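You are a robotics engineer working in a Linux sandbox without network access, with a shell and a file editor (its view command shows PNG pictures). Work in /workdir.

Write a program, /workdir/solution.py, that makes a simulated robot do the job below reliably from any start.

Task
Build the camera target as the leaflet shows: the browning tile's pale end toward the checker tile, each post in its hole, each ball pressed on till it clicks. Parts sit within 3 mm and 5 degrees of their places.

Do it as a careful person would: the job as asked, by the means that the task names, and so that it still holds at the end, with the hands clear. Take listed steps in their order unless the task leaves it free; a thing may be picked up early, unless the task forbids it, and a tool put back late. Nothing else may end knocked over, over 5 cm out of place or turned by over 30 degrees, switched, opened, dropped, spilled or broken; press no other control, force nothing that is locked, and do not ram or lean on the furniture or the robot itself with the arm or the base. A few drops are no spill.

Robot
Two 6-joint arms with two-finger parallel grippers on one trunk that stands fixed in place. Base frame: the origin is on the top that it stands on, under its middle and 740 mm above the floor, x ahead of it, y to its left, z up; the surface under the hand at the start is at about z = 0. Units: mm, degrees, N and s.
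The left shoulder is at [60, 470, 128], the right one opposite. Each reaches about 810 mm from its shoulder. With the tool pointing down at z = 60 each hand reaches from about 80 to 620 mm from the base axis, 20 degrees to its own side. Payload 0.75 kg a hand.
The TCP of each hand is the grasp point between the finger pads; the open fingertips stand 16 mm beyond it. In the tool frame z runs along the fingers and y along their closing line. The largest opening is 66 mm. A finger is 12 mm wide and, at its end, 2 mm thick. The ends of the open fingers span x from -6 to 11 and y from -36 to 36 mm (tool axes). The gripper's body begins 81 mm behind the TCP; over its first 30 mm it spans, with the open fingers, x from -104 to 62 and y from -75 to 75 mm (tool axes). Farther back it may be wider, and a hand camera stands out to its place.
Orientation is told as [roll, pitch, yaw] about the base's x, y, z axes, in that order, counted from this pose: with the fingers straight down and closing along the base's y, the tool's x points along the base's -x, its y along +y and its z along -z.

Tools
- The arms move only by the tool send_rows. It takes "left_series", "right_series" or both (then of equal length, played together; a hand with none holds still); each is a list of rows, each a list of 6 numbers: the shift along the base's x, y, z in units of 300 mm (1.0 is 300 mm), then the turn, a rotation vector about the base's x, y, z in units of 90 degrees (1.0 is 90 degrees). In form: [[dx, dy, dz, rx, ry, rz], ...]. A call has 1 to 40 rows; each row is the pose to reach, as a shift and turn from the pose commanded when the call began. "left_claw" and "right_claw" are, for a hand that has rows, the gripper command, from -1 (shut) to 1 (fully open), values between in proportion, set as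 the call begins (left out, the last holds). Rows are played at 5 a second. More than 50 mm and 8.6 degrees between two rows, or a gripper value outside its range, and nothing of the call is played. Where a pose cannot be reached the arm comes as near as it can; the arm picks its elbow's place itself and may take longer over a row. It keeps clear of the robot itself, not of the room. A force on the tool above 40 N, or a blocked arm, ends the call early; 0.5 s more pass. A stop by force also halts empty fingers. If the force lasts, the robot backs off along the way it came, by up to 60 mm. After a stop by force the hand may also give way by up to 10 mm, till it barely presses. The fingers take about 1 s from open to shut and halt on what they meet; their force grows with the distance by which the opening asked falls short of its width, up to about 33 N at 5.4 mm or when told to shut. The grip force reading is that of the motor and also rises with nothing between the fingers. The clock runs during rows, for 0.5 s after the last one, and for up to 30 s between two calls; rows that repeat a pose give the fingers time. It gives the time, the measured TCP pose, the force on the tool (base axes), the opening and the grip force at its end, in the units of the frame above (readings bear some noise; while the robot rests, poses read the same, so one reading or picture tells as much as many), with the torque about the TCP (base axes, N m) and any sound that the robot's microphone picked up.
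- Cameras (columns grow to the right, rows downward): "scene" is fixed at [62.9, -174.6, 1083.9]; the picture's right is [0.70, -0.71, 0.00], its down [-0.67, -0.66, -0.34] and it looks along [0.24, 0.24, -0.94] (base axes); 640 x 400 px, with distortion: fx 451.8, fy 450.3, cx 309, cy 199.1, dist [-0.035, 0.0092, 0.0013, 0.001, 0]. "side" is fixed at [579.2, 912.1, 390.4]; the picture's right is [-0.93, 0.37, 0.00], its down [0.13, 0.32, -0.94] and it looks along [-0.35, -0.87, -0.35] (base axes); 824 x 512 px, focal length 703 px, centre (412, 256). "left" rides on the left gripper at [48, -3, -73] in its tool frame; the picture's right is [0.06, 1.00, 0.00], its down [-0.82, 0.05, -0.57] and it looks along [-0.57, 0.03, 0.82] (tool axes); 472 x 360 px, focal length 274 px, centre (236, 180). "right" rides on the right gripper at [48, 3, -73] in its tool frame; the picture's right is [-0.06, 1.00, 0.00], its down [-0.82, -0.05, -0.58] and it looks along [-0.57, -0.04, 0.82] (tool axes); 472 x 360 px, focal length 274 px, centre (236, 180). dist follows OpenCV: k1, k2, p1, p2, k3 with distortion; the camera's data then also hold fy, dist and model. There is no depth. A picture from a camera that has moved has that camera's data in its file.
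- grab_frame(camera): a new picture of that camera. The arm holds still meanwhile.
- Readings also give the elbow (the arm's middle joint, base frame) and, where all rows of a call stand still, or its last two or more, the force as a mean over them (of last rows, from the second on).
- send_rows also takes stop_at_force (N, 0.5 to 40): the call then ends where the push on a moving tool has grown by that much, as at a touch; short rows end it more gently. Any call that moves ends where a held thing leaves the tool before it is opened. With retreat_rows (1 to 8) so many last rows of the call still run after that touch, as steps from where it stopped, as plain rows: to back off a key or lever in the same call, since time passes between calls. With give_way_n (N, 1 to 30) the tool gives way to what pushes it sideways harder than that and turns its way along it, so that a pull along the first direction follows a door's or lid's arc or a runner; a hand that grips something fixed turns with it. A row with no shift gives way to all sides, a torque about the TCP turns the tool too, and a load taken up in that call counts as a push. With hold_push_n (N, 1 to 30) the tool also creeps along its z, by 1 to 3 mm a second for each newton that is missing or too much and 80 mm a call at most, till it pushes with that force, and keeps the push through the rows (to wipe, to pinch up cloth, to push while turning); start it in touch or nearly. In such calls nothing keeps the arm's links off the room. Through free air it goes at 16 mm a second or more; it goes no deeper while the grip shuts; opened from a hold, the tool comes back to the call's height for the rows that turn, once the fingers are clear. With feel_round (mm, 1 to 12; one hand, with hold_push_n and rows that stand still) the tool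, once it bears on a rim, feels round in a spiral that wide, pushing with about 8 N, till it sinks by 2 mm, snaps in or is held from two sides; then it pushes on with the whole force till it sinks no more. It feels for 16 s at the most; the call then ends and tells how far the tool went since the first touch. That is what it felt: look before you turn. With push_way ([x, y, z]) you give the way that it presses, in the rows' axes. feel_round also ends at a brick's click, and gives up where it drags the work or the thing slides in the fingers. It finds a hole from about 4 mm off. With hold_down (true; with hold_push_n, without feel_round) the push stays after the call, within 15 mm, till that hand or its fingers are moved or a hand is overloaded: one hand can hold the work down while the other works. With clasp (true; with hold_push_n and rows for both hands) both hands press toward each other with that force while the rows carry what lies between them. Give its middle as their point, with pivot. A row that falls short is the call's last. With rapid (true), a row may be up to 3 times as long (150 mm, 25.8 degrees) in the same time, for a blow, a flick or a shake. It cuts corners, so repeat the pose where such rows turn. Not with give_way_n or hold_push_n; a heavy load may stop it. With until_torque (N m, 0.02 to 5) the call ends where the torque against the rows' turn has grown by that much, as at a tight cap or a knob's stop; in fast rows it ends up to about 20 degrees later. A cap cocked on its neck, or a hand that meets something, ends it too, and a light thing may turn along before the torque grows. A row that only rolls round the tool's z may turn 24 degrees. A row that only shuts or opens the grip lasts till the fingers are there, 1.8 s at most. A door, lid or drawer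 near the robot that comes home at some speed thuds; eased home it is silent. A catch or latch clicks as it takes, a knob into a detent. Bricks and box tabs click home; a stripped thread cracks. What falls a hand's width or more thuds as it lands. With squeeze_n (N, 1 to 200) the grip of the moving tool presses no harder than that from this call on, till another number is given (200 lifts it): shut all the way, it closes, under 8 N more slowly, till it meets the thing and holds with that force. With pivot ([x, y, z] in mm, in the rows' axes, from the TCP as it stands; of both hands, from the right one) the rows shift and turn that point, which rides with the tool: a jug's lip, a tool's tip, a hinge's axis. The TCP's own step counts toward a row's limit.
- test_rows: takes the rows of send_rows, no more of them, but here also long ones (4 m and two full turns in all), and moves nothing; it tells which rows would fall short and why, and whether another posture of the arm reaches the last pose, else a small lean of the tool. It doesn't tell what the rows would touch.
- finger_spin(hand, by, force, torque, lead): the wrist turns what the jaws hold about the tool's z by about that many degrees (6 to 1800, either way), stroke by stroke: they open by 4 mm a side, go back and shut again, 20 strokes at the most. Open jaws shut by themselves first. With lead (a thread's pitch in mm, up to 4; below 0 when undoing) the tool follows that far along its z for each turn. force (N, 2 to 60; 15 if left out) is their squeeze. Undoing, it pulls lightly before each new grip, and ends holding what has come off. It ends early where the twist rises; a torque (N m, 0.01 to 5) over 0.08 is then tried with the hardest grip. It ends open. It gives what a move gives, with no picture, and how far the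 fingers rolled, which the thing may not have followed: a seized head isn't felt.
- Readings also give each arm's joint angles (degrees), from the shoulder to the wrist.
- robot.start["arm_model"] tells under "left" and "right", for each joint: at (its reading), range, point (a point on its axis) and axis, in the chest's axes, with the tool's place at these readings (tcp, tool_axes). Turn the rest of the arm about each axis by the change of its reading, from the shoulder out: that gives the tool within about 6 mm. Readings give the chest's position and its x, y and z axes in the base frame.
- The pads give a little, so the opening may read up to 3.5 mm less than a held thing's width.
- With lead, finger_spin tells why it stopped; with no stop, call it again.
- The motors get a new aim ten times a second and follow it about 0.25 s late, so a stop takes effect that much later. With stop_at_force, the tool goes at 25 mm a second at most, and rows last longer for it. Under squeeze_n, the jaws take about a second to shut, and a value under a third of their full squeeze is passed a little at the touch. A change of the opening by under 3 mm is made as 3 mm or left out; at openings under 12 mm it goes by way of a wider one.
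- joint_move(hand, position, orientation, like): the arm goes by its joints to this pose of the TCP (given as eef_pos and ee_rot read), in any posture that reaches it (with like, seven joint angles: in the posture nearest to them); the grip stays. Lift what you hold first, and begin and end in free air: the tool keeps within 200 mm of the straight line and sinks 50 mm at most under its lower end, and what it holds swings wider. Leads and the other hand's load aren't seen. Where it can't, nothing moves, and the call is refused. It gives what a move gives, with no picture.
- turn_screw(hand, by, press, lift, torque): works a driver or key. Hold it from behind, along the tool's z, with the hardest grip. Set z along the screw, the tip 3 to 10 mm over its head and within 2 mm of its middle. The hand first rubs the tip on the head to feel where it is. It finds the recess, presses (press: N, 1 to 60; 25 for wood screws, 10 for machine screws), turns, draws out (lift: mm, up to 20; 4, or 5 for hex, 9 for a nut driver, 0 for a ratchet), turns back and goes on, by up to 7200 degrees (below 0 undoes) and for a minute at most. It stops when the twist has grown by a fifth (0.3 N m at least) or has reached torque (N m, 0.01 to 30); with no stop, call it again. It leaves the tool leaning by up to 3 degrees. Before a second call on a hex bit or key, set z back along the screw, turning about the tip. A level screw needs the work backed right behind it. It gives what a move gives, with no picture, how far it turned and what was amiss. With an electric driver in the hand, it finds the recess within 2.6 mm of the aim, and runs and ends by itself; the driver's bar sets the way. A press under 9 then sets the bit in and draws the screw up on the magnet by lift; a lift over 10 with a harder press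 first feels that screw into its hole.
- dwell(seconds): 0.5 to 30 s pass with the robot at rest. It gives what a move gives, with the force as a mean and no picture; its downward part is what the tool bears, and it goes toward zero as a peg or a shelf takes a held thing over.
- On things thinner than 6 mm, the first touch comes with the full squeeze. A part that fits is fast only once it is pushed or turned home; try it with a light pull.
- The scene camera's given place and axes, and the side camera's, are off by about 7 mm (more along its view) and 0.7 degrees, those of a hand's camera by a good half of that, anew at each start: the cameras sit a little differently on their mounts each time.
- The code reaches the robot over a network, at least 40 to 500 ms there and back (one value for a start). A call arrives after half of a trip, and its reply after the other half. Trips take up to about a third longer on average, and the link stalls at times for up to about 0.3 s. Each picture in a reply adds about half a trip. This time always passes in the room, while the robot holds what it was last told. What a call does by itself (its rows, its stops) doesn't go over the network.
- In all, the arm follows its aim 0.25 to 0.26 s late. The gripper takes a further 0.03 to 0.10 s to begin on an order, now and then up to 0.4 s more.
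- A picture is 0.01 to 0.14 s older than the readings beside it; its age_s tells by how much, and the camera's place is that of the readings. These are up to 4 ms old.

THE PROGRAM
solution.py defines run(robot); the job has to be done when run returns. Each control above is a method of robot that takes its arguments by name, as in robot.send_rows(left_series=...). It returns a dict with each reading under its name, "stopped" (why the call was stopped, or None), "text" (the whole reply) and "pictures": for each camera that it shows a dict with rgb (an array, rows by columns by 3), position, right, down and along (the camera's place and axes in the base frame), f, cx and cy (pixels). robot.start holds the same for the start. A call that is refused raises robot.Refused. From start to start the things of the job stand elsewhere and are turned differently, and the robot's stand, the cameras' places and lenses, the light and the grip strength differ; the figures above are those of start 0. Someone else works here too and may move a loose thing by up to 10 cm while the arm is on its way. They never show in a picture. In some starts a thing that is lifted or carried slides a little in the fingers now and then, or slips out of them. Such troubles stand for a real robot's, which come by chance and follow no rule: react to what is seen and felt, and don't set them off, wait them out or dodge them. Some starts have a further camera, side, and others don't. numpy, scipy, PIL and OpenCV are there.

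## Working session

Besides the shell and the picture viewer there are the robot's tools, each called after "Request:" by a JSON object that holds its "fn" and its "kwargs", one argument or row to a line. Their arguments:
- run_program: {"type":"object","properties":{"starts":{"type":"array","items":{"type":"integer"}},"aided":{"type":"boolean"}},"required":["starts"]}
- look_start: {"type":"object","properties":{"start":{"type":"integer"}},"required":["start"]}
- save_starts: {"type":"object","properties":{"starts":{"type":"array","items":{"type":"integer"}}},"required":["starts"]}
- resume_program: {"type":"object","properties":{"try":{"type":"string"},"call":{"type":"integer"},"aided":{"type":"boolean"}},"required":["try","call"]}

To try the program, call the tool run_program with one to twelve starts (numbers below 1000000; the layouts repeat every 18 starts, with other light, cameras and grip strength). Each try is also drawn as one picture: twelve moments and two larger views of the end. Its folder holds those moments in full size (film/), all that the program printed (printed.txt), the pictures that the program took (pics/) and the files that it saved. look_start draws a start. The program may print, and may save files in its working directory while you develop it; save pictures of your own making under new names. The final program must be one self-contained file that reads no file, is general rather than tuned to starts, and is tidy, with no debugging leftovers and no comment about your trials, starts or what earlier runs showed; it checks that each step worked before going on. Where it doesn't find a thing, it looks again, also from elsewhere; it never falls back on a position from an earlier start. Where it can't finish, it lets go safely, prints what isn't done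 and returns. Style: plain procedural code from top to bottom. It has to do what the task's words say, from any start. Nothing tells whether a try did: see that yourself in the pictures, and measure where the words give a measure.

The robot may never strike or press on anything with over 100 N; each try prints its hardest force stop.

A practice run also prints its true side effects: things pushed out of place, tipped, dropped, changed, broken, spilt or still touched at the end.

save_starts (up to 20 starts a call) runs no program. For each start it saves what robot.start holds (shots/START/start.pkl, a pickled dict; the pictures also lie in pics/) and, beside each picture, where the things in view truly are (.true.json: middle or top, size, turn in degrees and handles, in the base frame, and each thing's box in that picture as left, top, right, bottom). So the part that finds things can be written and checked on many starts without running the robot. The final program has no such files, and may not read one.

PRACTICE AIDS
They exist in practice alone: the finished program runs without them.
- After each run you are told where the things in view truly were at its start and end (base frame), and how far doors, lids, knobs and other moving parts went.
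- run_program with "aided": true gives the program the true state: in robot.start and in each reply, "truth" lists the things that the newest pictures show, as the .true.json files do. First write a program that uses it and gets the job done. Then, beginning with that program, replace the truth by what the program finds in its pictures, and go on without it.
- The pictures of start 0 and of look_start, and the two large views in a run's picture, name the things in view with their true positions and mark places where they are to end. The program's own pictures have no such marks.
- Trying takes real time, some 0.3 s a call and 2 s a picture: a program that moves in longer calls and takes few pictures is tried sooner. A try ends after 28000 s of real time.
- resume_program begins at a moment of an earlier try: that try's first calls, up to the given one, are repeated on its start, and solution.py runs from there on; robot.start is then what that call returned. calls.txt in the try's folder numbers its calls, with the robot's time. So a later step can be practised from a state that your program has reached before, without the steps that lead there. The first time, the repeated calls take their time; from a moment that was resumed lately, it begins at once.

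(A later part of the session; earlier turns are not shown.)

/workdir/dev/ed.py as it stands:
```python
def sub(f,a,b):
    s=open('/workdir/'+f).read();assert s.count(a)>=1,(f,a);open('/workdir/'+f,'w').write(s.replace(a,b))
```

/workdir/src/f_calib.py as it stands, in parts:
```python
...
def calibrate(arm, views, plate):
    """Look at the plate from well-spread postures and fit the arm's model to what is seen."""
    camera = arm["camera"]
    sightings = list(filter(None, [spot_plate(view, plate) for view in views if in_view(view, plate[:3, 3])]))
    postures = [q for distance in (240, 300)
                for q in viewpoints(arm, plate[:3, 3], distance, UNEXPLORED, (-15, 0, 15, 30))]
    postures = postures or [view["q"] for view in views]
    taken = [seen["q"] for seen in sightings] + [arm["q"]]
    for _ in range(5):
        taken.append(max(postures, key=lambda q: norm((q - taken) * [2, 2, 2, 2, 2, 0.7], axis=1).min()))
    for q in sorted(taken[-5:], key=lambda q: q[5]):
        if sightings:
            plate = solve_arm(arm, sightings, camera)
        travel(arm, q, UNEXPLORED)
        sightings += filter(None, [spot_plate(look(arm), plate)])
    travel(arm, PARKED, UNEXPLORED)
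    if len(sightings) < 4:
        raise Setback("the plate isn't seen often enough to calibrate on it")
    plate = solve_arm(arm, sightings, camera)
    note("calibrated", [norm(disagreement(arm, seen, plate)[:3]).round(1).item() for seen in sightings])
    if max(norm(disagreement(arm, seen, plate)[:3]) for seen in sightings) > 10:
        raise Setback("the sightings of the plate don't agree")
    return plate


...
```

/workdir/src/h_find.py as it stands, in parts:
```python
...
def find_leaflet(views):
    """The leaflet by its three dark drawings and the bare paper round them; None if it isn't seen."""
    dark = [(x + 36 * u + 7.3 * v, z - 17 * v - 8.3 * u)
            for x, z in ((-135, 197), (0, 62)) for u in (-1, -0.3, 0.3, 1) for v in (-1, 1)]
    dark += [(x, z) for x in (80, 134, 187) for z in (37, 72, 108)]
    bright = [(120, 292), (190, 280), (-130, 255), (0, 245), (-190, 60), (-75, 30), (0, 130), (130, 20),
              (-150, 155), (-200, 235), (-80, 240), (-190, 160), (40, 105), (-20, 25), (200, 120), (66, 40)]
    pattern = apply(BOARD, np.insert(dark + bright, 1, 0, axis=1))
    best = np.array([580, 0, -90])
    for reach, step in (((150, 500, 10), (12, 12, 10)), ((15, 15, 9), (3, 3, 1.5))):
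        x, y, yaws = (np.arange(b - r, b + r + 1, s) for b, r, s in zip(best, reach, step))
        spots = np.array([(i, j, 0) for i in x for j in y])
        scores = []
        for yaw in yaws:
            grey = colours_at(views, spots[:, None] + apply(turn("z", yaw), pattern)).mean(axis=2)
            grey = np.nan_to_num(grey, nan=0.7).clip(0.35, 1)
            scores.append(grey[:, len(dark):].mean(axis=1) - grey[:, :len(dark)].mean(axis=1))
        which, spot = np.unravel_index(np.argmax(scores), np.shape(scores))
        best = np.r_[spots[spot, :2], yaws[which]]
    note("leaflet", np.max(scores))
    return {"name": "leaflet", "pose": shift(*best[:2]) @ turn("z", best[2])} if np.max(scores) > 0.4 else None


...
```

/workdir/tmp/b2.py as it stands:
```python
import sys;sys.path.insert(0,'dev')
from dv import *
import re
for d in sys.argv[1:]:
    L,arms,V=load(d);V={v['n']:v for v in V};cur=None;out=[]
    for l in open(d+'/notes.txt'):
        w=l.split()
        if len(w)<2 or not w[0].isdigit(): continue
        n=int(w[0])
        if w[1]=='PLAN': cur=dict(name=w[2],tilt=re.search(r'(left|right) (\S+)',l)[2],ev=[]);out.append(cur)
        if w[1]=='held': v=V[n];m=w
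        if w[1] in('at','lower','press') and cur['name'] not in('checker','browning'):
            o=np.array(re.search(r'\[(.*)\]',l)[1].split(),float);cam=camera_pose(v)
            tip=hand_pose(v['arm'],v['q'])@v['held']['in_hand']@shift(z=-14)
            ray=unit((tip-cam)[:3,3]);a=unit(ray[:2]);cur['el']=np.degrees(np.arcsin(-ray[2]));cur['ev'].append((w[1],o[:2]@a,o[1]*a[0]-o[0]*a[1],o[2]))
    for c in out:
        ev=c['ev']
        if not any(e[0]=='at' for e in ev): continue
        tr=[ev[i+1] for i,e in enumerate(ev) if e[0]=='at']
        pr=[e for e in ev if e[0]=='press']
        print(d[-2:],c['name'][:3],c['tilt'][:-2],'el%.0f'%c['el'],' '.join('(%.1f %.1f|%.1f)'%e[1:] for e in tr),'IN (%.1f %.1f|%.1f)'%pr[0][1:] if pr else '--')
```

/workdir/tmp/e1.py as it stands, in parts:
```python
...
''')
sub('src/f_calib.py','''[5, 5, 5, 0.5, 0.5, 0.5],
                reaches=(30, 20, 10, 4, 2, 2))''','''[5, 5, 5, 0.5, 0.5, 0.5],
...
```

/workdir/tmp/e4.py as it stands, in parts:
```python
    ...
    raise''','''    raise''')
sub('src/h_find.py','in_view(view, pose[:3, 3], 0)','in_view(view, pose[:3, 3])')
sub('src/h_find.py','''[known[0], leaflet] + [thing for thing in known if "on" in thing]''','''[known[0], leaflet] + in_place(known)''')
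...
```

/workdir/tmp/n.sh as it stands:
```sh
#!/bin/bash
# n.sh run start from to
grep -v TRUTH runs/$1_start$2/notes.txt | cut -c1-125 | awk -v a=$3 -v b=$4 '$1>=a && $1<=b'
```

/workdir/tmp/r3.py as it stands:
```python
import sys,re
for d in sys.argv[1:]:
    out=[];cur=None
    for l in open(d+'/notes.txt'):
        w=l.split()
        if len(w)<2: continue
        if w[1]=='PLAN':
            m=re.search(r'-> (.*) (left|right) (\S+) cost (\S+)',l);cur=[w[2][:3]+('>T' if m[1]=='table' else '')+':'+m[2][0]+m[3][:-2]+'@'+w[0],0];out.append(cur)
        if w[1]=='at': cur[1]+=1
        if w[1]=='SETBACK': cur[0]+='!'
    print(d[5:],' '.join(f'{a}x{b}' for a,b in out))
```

Request:
{"fn": "run_program", "kwargs": {
  "starts": [72,73,88,85],
  "aided": true
}}

```text
start 72: the program ran to its end; ended at 735 s after 493 calls; force stops 0; side effects: none; picture: runs/017_start72/film.png
truly, at the start (base frame, mm): target plate middle [193.0, 174.0, 13.0], turned -83.0 degrees; checker tile middle [391.0, -56.0, 8.0], turned -75.0 degrees; browning tile middle [270.0, -347.0, 8.0], turned -6.0 degrees; red post middle [427.0, 349.0, 13.0], turned 160.0 degrees; blue post middle [493.0, 249.0, 51.0], turned -11.0 degrees; green post middle [452.0, 463.0, 44.0], turned 134.0 degrees; yellow post middle [345.0, 245.0, 36.0], turned -93.0 degrees; purple post middle [237.0, 428.0, 29.0], turned -48.0 degrees; marker ball middle [480.0, 113.0, 14.0], turned -42.0 degrees; marker ball middle [370.0, -215.0, 14.0], turned 179.0 degrees; marker ball middle [147.0, -117.0, 14.0], turned -173.0 degrees; marker ball middle [353.0, -310.0, 14.0], turned 15.0 degrees; marker ball middle [452.0, -172.0, 14.0], turned -124.0 degrees; peg strip middle [300.0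, -150.0, 7.0], turned -90.0 degrees; leaflet middle [624.0, -110.0, 133.0], turned -90.0 degrees; post block middle [350.0, 430.0, 10.0], turned -90.0 degrees
truly, at the end (base frame, mm): target plate middle [193.0, 174.0, 13.0], turned -83.0 degrees; checker tile middle [137.0, 226.0, 30.0], turned -83.0 degrees; browning tile middle [149.0, 121.0, 30.0], turned -83.0 degrees; red post middle [244.0, 271.0, 67.0], turned -12.0 degrees; blue post middle [258.0, 152.0, 59.0], turned -37.0 degrees; green post middle [265.0, 93.0, 52.0], turned 110.0 degrees; yellow post middle [202.0, 206.0, 44.0], turned -70.0 degrees; purple post middle [215.0, 86.0, 37.0], turned -96.0 degrees; marker ball middle [258.0, 152.0, 116.0], turned -50.0 degrees; marker ball middle [202.0, 206.0, 86.0], turned 111.0 degrees; marker ball middle [215.0, 86.0, 72.0], turned -167.0 degrees; marker ball middle [265.0, 93.0, 101.0], turned 53.0 degrees; marker ball middle [244.0, 271.0, 131.0], turned -73.0 degrees; post block middle [350.0, 430.0, 10.0], turned -90.0 degrees
The camera target is built.
cpu 115

start 73: the program ran to its end; ended at 763 s after 507 calls; force stops 0; side effects: none; picture: runs/017_start73/film.png
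truly, at the start (base frame, mm): target plate middle [258.0, 114.0, 13.0], turned -92.0 degrees; checker tile middle [313.0, -131.0, 8.0], turned -123.0 degrees; browning tile middle [307.0, -286.0, 8.0], turned -78.0 degrees; red post middle [291.0, 617.0, 13.0], turned -75.0 degrees; blue post middle [406.0, 423.0, 51.0], turned 46.0 degrees; green post middle [146.0, 321.0, 12.0], turned -112.0 degrees; yellow post middle [78.0, 153.0, 36.0], turned -24.0 degrees; purple post middle [186.0, 393.0, 29.0], turned 98.0 degrees; marker ball middle [410.0, 142.0, 14.0], turned -152.0 degrees; marker ball middle [63.0, 83.0, 14.0], turned -46.0 degrees; marker ball middle [130.0, 77.0, 14.0], turned -121.0 degrees; marker ball middle [150.0, -260.0, 14.0], turned -86.0 degrees; marker ball middle [107.0, -183.0, 14.0], turned 71.0 degrees; post block middle [250.0, 430.0, 10.0], turned -90.0 degrees; leaflet middle [504.0, -132.0, 133.0], turned -91.0 degrees; peg strip middle [200.0, -150.0, 7.0], turned -90.0 degrees
truly, at the end (base frame, mm): target plate middle [258.0, 114.0, 13.0], turned -92.0 degrees; checker tile middle [209.0, 173.0, 30.0], turned -91.0 degrees; browning tile middle [206.0, 67.0, 30.0], turned -92.0 degrees; red post middle [322.0, 202.0, 67.0], turned -39.0 degrees; blue post middle [319.0, 82.0, 59.0], turned -9.0 degrees; green post middle [317.0, 23.0, 52.0], turned 165.0 degrees; yellow post middle [271.0, 143.0, 44.0], turned 39.0 degrees; purple post middle [267.0, 24.0, 37.0], turned 67.0 degrees; marker ball middle [319.0, 82.0, 116.0], turned -124.0 degrees; marker ball middle [267.0, 24.0, 72.0], turned -1.0 degrees; marker ball middle [322.0, 202.0, 131.0], turned -78.0 degrees; marker ball middle [317.0, 23.0, 101.0], turned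 -27.0 degrees; marker ball middle [271.0, 143.0, 86.0], turned -155.0 degrees; post block middle [250.0, 430.0, 10.0], turned -90.0 degrees
The camera target is built.
cpu 131

start 88: the program ran to its end; ended at 905 s after 528 calls; force stops 0; side effects: none; picture: runs/017_start88/film.png
truly, at the start (base frame, mm): target plate middle [235.0, -16.0, 13.0], turned -88.0 degrees; checker tile middle [80.0, -161.0, 8.0], turned -98.0 degrees; browning tile middle [351.0, -369.0, 8.0], turned 100.0 degrees; red post middle [334.0, 471.0, 13.0], turned -93.0 degrees; blue post middle [194.0, 287.0, 51.0], turned 113.0 degrees; green post middle [409.0, -14.0, 44.0], turned 165.0 degrees; yellow post middle [187.0, 390.0, 36.0], turned -31.0 degrees; purple post middle [508.0, 194.0, 13.0], turned -67.0 degrees; marker ball middle [221.0, -469.0, 14.0], turned -87.0 degrees; marker ball middle [378.0, -153.0, 14.0], turned 53.0 degrees; marker ball middle [358.0, -278.0, 14.0], turned 90.0 degrees; marker ball middle [397.0, -215.0, 14.0], turned -56.0 degrees; marker ball middle [102.0, -280.0, 14.0], turned 168.0 degrees; post block middle [370.0, 269.0, 10.0], turned -65.0 degrees; leaflet middle [562.0, -191.0, 133.0], turned -92.0 degrees; peg strip middle [250.0, -300.0, 7.0], turned -90.0 degrees
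truly, at the end (base frame, mm): target plate middle [235.0, -16.0, 13.0], turned -88.0 degrees; checker tile middle [183.0, 40.0, 30.0], turned -88.0 degrees; browning tile middle [187.0, -65.0, 30.0], turned -88.0 degrees; red post middle [295.0, 76.0, 67.0], turned -43.0 degrees; blue post middle [298.0, -44.0, 59.0], turned 102.0 degrees; green post middle [300.0, -104.0, 52.0], turned 168.0 degrees; yellow post middle [246.0, 15.0, 44.0], turned -73.0 degrees; purple post middle [250.0, -106.0, 37.0], turned -101.0 degrees; marker ball middle [295.0, 76.0, 131.0], turned -160.0 degrees; marker ball middle [246.0, 15.0, 86.0], turned 71.0 degrees; marker ball middle [300.0, -104.0, 101.0], turned 123.0 degrees; marker ball middle [298.0, -44.0, 116.0], turned -53.0 degrees; marker ball middle [250.0, -106.0, 72.0], turned 142.0 degrees; peg strip middle [250.0, -300.0, 7.0], turned -90.0 degrees; post block middle [370.0, 269.0, 10.0], turned -65.0 degrees
The camera target is built.
cpu 123

start 85: the program ran to its end; ended at 916 s after 644 calls; force stops 0; side effects: none; picture: runs/017_start85/film.png
truly, at the start (base frame, mm): target plate middle [311.0, -6.0, 13.0], turned -88.0 degrees; checker tile middle [169.0, -191.0, 8.0], turned -60.0 degrees; browning tile middle [234.0, -517.0, 8.0], turned -133.0 degrees; red post middle [474.0, 62.0, 13.0], turned -42.0 degrees; blue post middle [442.0, 270.0, 51.0], turned 130.0 degrees; green post middle [265.0, 484.0, 44.0], turned 108.0 degrees; yellow post middle [124.0, 244.0, 36.0], turned 76.0 degrees; purple post middle [196.0, 401.0, 13.0], turned -72.0 degrees; marker ball middle [153.0, -98.0, 14.0], turned -34.0 degrees; marker ball middle [328.0, -172.0, 14.0], turned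 126.0 degrees; marker ball middle [162.0, -302.0, 14.0], turned 153.0 degrees; marker ball middle [323.0, -269.0, 14.0], turned -38.0 degrees; marker ball middle [375.0, -196.0, 14.0], turned -28.0 degrees; post block middle [297.0, 294.0, 10.0], turned -86.0 degrees; peg strip middle [250.0, -300.0, 7.0], turned -90.0 degrees; leaflet middle [556.0, -267.0, 133.0], turned -93.0 degrees
truly, at the end (base frame, mm): target plate middle [311.0, -6.0, 13.0], turned -88.0 degrees; checker tile middle [259.0, 50.0, 30.0], turned -88.0 degrees; browning tile middle [263.0, -56.0, 30.0], turned -88.0 degrees; red post middle [370.0, 86.0, 67.0], turned -45.0 degrees; blue post middle [374.0, -34.0, 59.0], turned 103.0 degrees; green post middle [376.0, -94.0, 52.0], turned 141.0 degrees; yellow post middle [322.0, 24.0, 44.0], turned 89.0 degrees; purple post middle [326.0, -96.0, 37.0], turned 31.0 degrees; marker ball middle [374.0, -34.0, 116.0], turned -47.0 degrees; marker ball middle [376.0, -94.0, 101.0], turned 113.0 degrees; marker ball middle [370.0, 86.0, 131.0], turned 51.0 degrees; marker ball middle [322.0, 24.0, 86.0], turned -8.0 degrees; marker ball middle [326.0, -96.0, 72.0], turned 19.0 degrees; post block middle [297.0, 294.0, 10.0], turned -86.0 degrees; peg strip middle [250.0, -300.0, 7.0], turned -90.0 degrees; leaflet middle [556.0, -267.0, 133.0], turned -93.0 degrees
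The camera target is built.
cpu 126
```

```bash
cd /workdir; cp solution.py tmp/solution_017.py; python tmp/r3.py runs/017_*; grep -h -E "calibrated|leaflet|STOCK" runs/017_*/notes.txt | cut -c1-120; grep -h neck runs/017_*/notes.txt | awk '{printf "%s ",$3}'; awk '$1>600' runs/017_start85/notes.txt | grep cand | cut -c1-120
```

```text
017_start72 che:l15@66x1 bro:r15@95x1 pur:l0@124x1 yel:l0@150x1 gre:l0@175x1 blu:l15@201x1 red:l60@227x2 bal:l15@257x1 bal:r45@289x1 bal:r15@325x2 bal:l15@365x1 bal>T:r0@396x0 bal:l0@419x1
017_start73 bro:r0@66x1 che>T:r0@92x0 che:l15@111x1 pur:l0@140x1 yel:l0@165x1 blu:l15@191x1 red:l95@218x3 gre>T:l95@255x0 gre:l45@276x1 bal:l15@307x1 bal:l30@340x1 bal:r15@370x1 bal:l0@405x1 bal:l0@435x1
017_start85 che:r0@66x1 bro:r15@93x1 yel:l15@120x4 gre:l30@160x7 blu:l15@222x1 pur>T:l115@251x0 pur:l60@273x1 red>T:r60@305x0 red:l60@329x15 bal:r0@439x1 bal:r15@468x1 bal:r0@501x1 bal:r0@532x2 bal:r30@569x1
017_start88 che:r0@66x1 bro:r0@97x1 yel:l0@121x2 gre:r15@155x1 blu:l15@186x1 pur>T:l115@216x0 pur:l60@236x1 red>T:l95@267x0 red:l60@286x4 bal:r0@329x1 bal:r0@359x1 bal:r0@393x1 bal:r0@420x1 bal:r15@452x1
55    calibrated [0.2, 0.6, 0.2, 0.2, 0.1, 0.6, 0.3, 0.2]
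66    calibrated [1.6, 2.1, 0.7, 0.7, 0.2, 0.2, 0.2, 0.4, 0.6]
66    leaflet 0.6013646041347203
66 STOCK lacking [] placed 0
493    leaflet 0.5823917181553091
493 STOCK lacking [] placed 12
55    calibrated [1.6, 8.8, 0.3, 0.8, 0.4, 0.3, 0.8, 1.0, 0.3]
66    calibrated [3.0, 2.0, 1.0, 0.6, 0.4, 0.7, 0.1, 0.6, 0.1]
66    leaflet 0.5632761741714447
66 STOCK lacking [] placed 0
507    leaflet 0.5622629762093723
507 STOCK lacking [] placed 12
55    calibrated [0.2, 3.4, 0.3, 0.3, 0.4, 0.8, 0.2, 0.3, 0.3, 0.4]
66    calibrated [1.9, 0.3, 0.4, 0.3, 0.2, 0.0, 0.2, 0.2, 0.4]
66    leaflet 0.5776875277145215
66 STOCK lacking [] placed 0
644    leaflet 0.5785972375815893
644 STOCK lacking [] placed 12
55    calibrated [0.5, 0.2, 0.3, 0.2, 0.6, 0.4, 0.2, 0.4, 0.3, 0.4]
66    calibrated [0.2, 0.3, 0.2, 0.4, 0.6, 0.2, 0.1, 0.3, 0.3, 0.4]
66    leaflet 0.5828972333940434
66 STOCK lacking [] placed 0
528    leaflet 0.46682543217871453
528 STOCK lacking [] placed 12
-2.7 -1.05 -1.05 -1.05 -1.05 -1.05 -1.05 0.13 -1.05 -1.05 -1.05 -1.05 -1.05 -1.05 -1.05 -1.05 -1.05 -1.05 -1.05 -1.05 -2.55 644    cand block [293.8 292.3  20.2] 0  1.00 True [1.0, 0.99, 0.99, 1.0]
644    cand block [293.8 292.3  20.2] 0  1.00 True [1.0, 0.99, 0.99, 0.99]
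644    cand block [294.7 262.5  22.5] 1  0.78 True [0.66, 0.75, 0.74, 0.82]
644    cand block [291.8 322.2  20.2] 0  0.76 True [0.64, 0.73, 0.8]
644    cand strip [ 244.6 -301.5    7.5] 0  1.00 True [1.0, 1.0, 1.0, 1.0]
644    cand strip [ 244.6 -301.5    7.5] 0  1.00 True [1.0, 1.0, 1.0, 1.0]
644    cand strip [ 244.3 -219.2    9.7] 0  0.75 True [0.64, 0.59, 0.82, 0.68]
644    cand strip [681.4 156.3   4. ] 0  0.58 True [0.32, 0.2, 0.26, 0.66]
644    cand checker tile [255.   48.6  38. ] 0 on 1.15 True [0.97, 0.93, 0.91, 0.91]
644    cand browning tile [258.4 -57.4  38. ] 0 on 1.19 True [1.0, 0.97, 0.97, 0.94]
644    cand red post [365.9  84.1  22. ] 0 on 1.08 True [0.89, 0.87, 0.79, 0.67]
644    cand blue post [369.8 -35.8  22. ] 0 on 1.11 True [0.85, 0.91, 0.91, 0.8]
644    cand green post [371.7 -95.8  22. ] 0 on 1.00 True [0.72, 0.88, 0.64, 0.71]
644    cand yellow post [317.9  22.6  22. ] 0 on 1.17 True [0.98, 0.92, 0.97, 0.87]
644    cand purple post [321.7 -97.4  22. ] 0 on 1.19 True [1.0, 0.98, 0.97, 0.8]
644    cand ball [321.7 -97.4  73.5] 0 on 1.20 True [0.5, 0.5, 1.0, 1.0]
644    cand ball [317.9  22.6  87. ] 0 on 1.18 True [0.98, 0.98, 0.95, 0.89]
644    cand ball [369.8 -35.8 117. ] 0 on 1.16 True [0.93, 0.8, 0.96, 0.97]
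644    cand ball [371.7 -95.8 102. ] 0 on 1.16 True [0.94, 0.98, 0.92]
644    cand ball [365.9  84.1 132. ] 0 on 1.14 True [0.89, 1.0]
```

View /workdir/runs/017_start85/film.png

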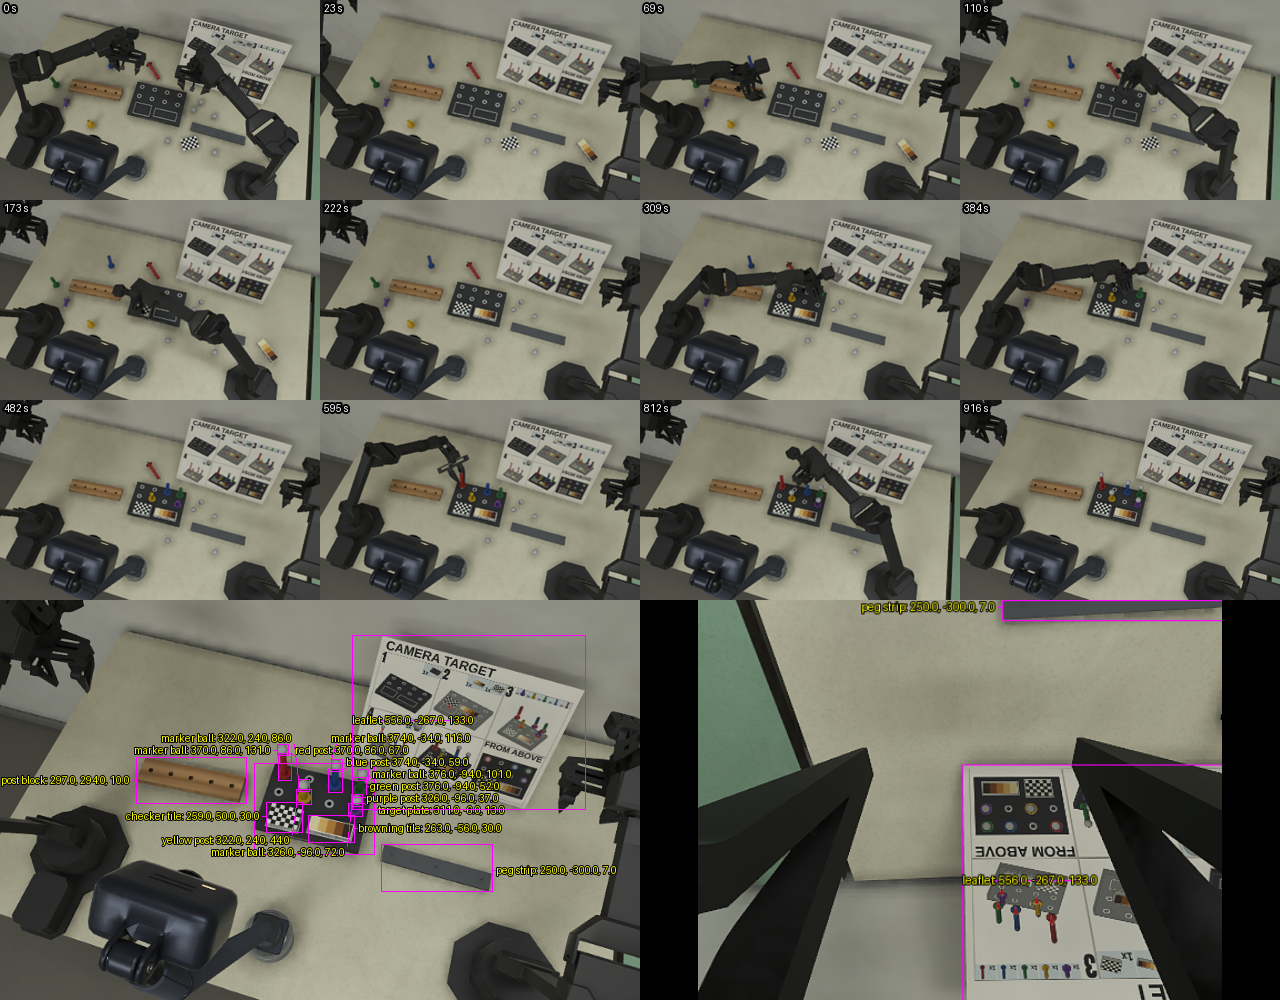

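```bash
cd /workdir; sed -i "s/o=np.array(re.search(r'\\\\\[(.\*)\\\\\]',l)/o=np.array(re.search(r'\\\\[(.*?)\\\\]',l)/" tmp/b2.py; python tmp/b2.py runs/017_* | awk 'NF>12' | cut -c1-330; tmp/n.sh 017 85 329 365 | cut -c1-90 | head -44
```

```text
73 red 95 el15 (-0.1 0.4|15.1) (-0.1 0.5|15.4) (-0.3 0.6|9.9) IN (-0.6 0.8|0.6)
85 yel 15 el57 (1.8 -0.1|13.6) (0.9 -0.3|13.5) (0.9 -1.0|13.3) (-0.7 -0.7|11.4) IN (-0.8 -1.1|-0.1)
85 gre 30 el45 (0.9 0.5|14.0) (0.5 -0.7|13.9) (1.6 -0.2|14.2) (1.5 0.2|13.9) (0.4 0.1|13.0) (1.5 -0.4|13.9) (0.0 -0.5|9.8) IN (-0.1 -0.8|0.2)
85 red 60 el21 (-0.1 -1.1|12.3) (0.3 1.0|13.7) (0.0 0.6|13.9) (-0.2 -0.1|13.7) (-0.9 1.2|13.8) (0.4 0.3|13.8) (-0.2 0.1|14.0) (0.3 0.8|14.0) (0.6 0.4|13.8) (0.5 1.1|13.8) (-0.0 1.1|14.0) (1.4 0.5|14.2) (-0.5 0.7|13.9) (0.7 -0.2|13.9) (0.4 -0.9|11.5) IN (0.2 -0.9|0.2)
88 red 60 el21 (1.0 0.8|13.4) (1.3 0.5|13.0) (-0.1 1.3|13.3) (1.1 -1.2|9.6) IN (1.3 -1.2|-0.7)
329 PLAN red post [119.4  69.9  16.1] -> plate left 60.0 cost 7.1 521.5
331    refit red p m0.91 s1.00 [ 0.3 -1.2 -3.5  0.8  0.5 -0.1]
333    refit red p m0.94 s1.00 [ 0.5  0.1  3.  -0.7 -0.4 -0. ]
335    refit red p m0.91 s1.00 [ 0.1 -0.1  0.4  0.   0.   0. ]
339    gap 14.7
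341    held red p m1.00 s0.75 [ 1.  -0.7  0.4 -0.1  0.2  0.2]
343    refit plate m1.00 s0.09 [-0.4 -0.8 -0.1  0.  -0.  -0.1]
345    held red p m0.89 s0.75 [ 0.1 -0.  -0.3 -0.   0.1  0. ]
345    refit plate m0.98 s0.17 [ 0.3 -0.2  0.2 -0.1  0.  -0.1]
349    held red p m0.93 s0.75 [-0.1 -0.   0.2  0.  -0.1 -0. ]
349    refit plate m0.98 s0.22 [-0.1  0.2 -0.2  0.  -0.  -0.1]
351    at [-0.6  0.5 15.6] [0. 0.]
352    lower [-0.8  0.8 12.3]
353    lower [-0.9  1.  12.2]
354    lower [-0.3  0.8 18. ]
355    held red p m0.90 s0.75 [ 0.  -0.  -0.2  0.   0.1 -0.1]
355    refit plate m0.98 s0.24 [ 0.2  0.1  0.2 -0.   0.  -0. ]
357    at [ 0.6 -0.4 18.3] [-0.  0.]
358    lower [ 0.6 -0.9 13.7]
359    lower [ 1.1 -1.2 18.6]
360    held red p m0.86 s0.75 [ 0.  -0.  -0.   0.   0.1 -0.1]
360    refit plate m0.99 s0.23 [-0.  -0.1 -0.1 -0.   0.   0. ]
361    at [-0.5 -0.7 16.2] [-0.3 -0.8]
362    lower [ 0.4 -0.4 13.9]
363    lower [-0.1 -0.8 17.2]
364    held red p m0.91 s0.75 [-0.  0. -0.  0. -0.  0.]
364    refit plate m0.99 s0.24 [-0.3 -0.2  0.1 -0.   0.   0. ]
```

```bash
cd /workdir; python - <<'E'
import sys;sys.path.insert(0,'dev')
from ed import sub
sub('src/h_find.py','np.max(scores) > 0.4 else','np.max(scores) > 0.3 else')
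sub('src/f_calib.py','for seen in sightings) > 10:','for seen in sightings) > 15:')
E
dev/mk.sh dev/log.py dev/x6.py
```

```text
(no output)
```

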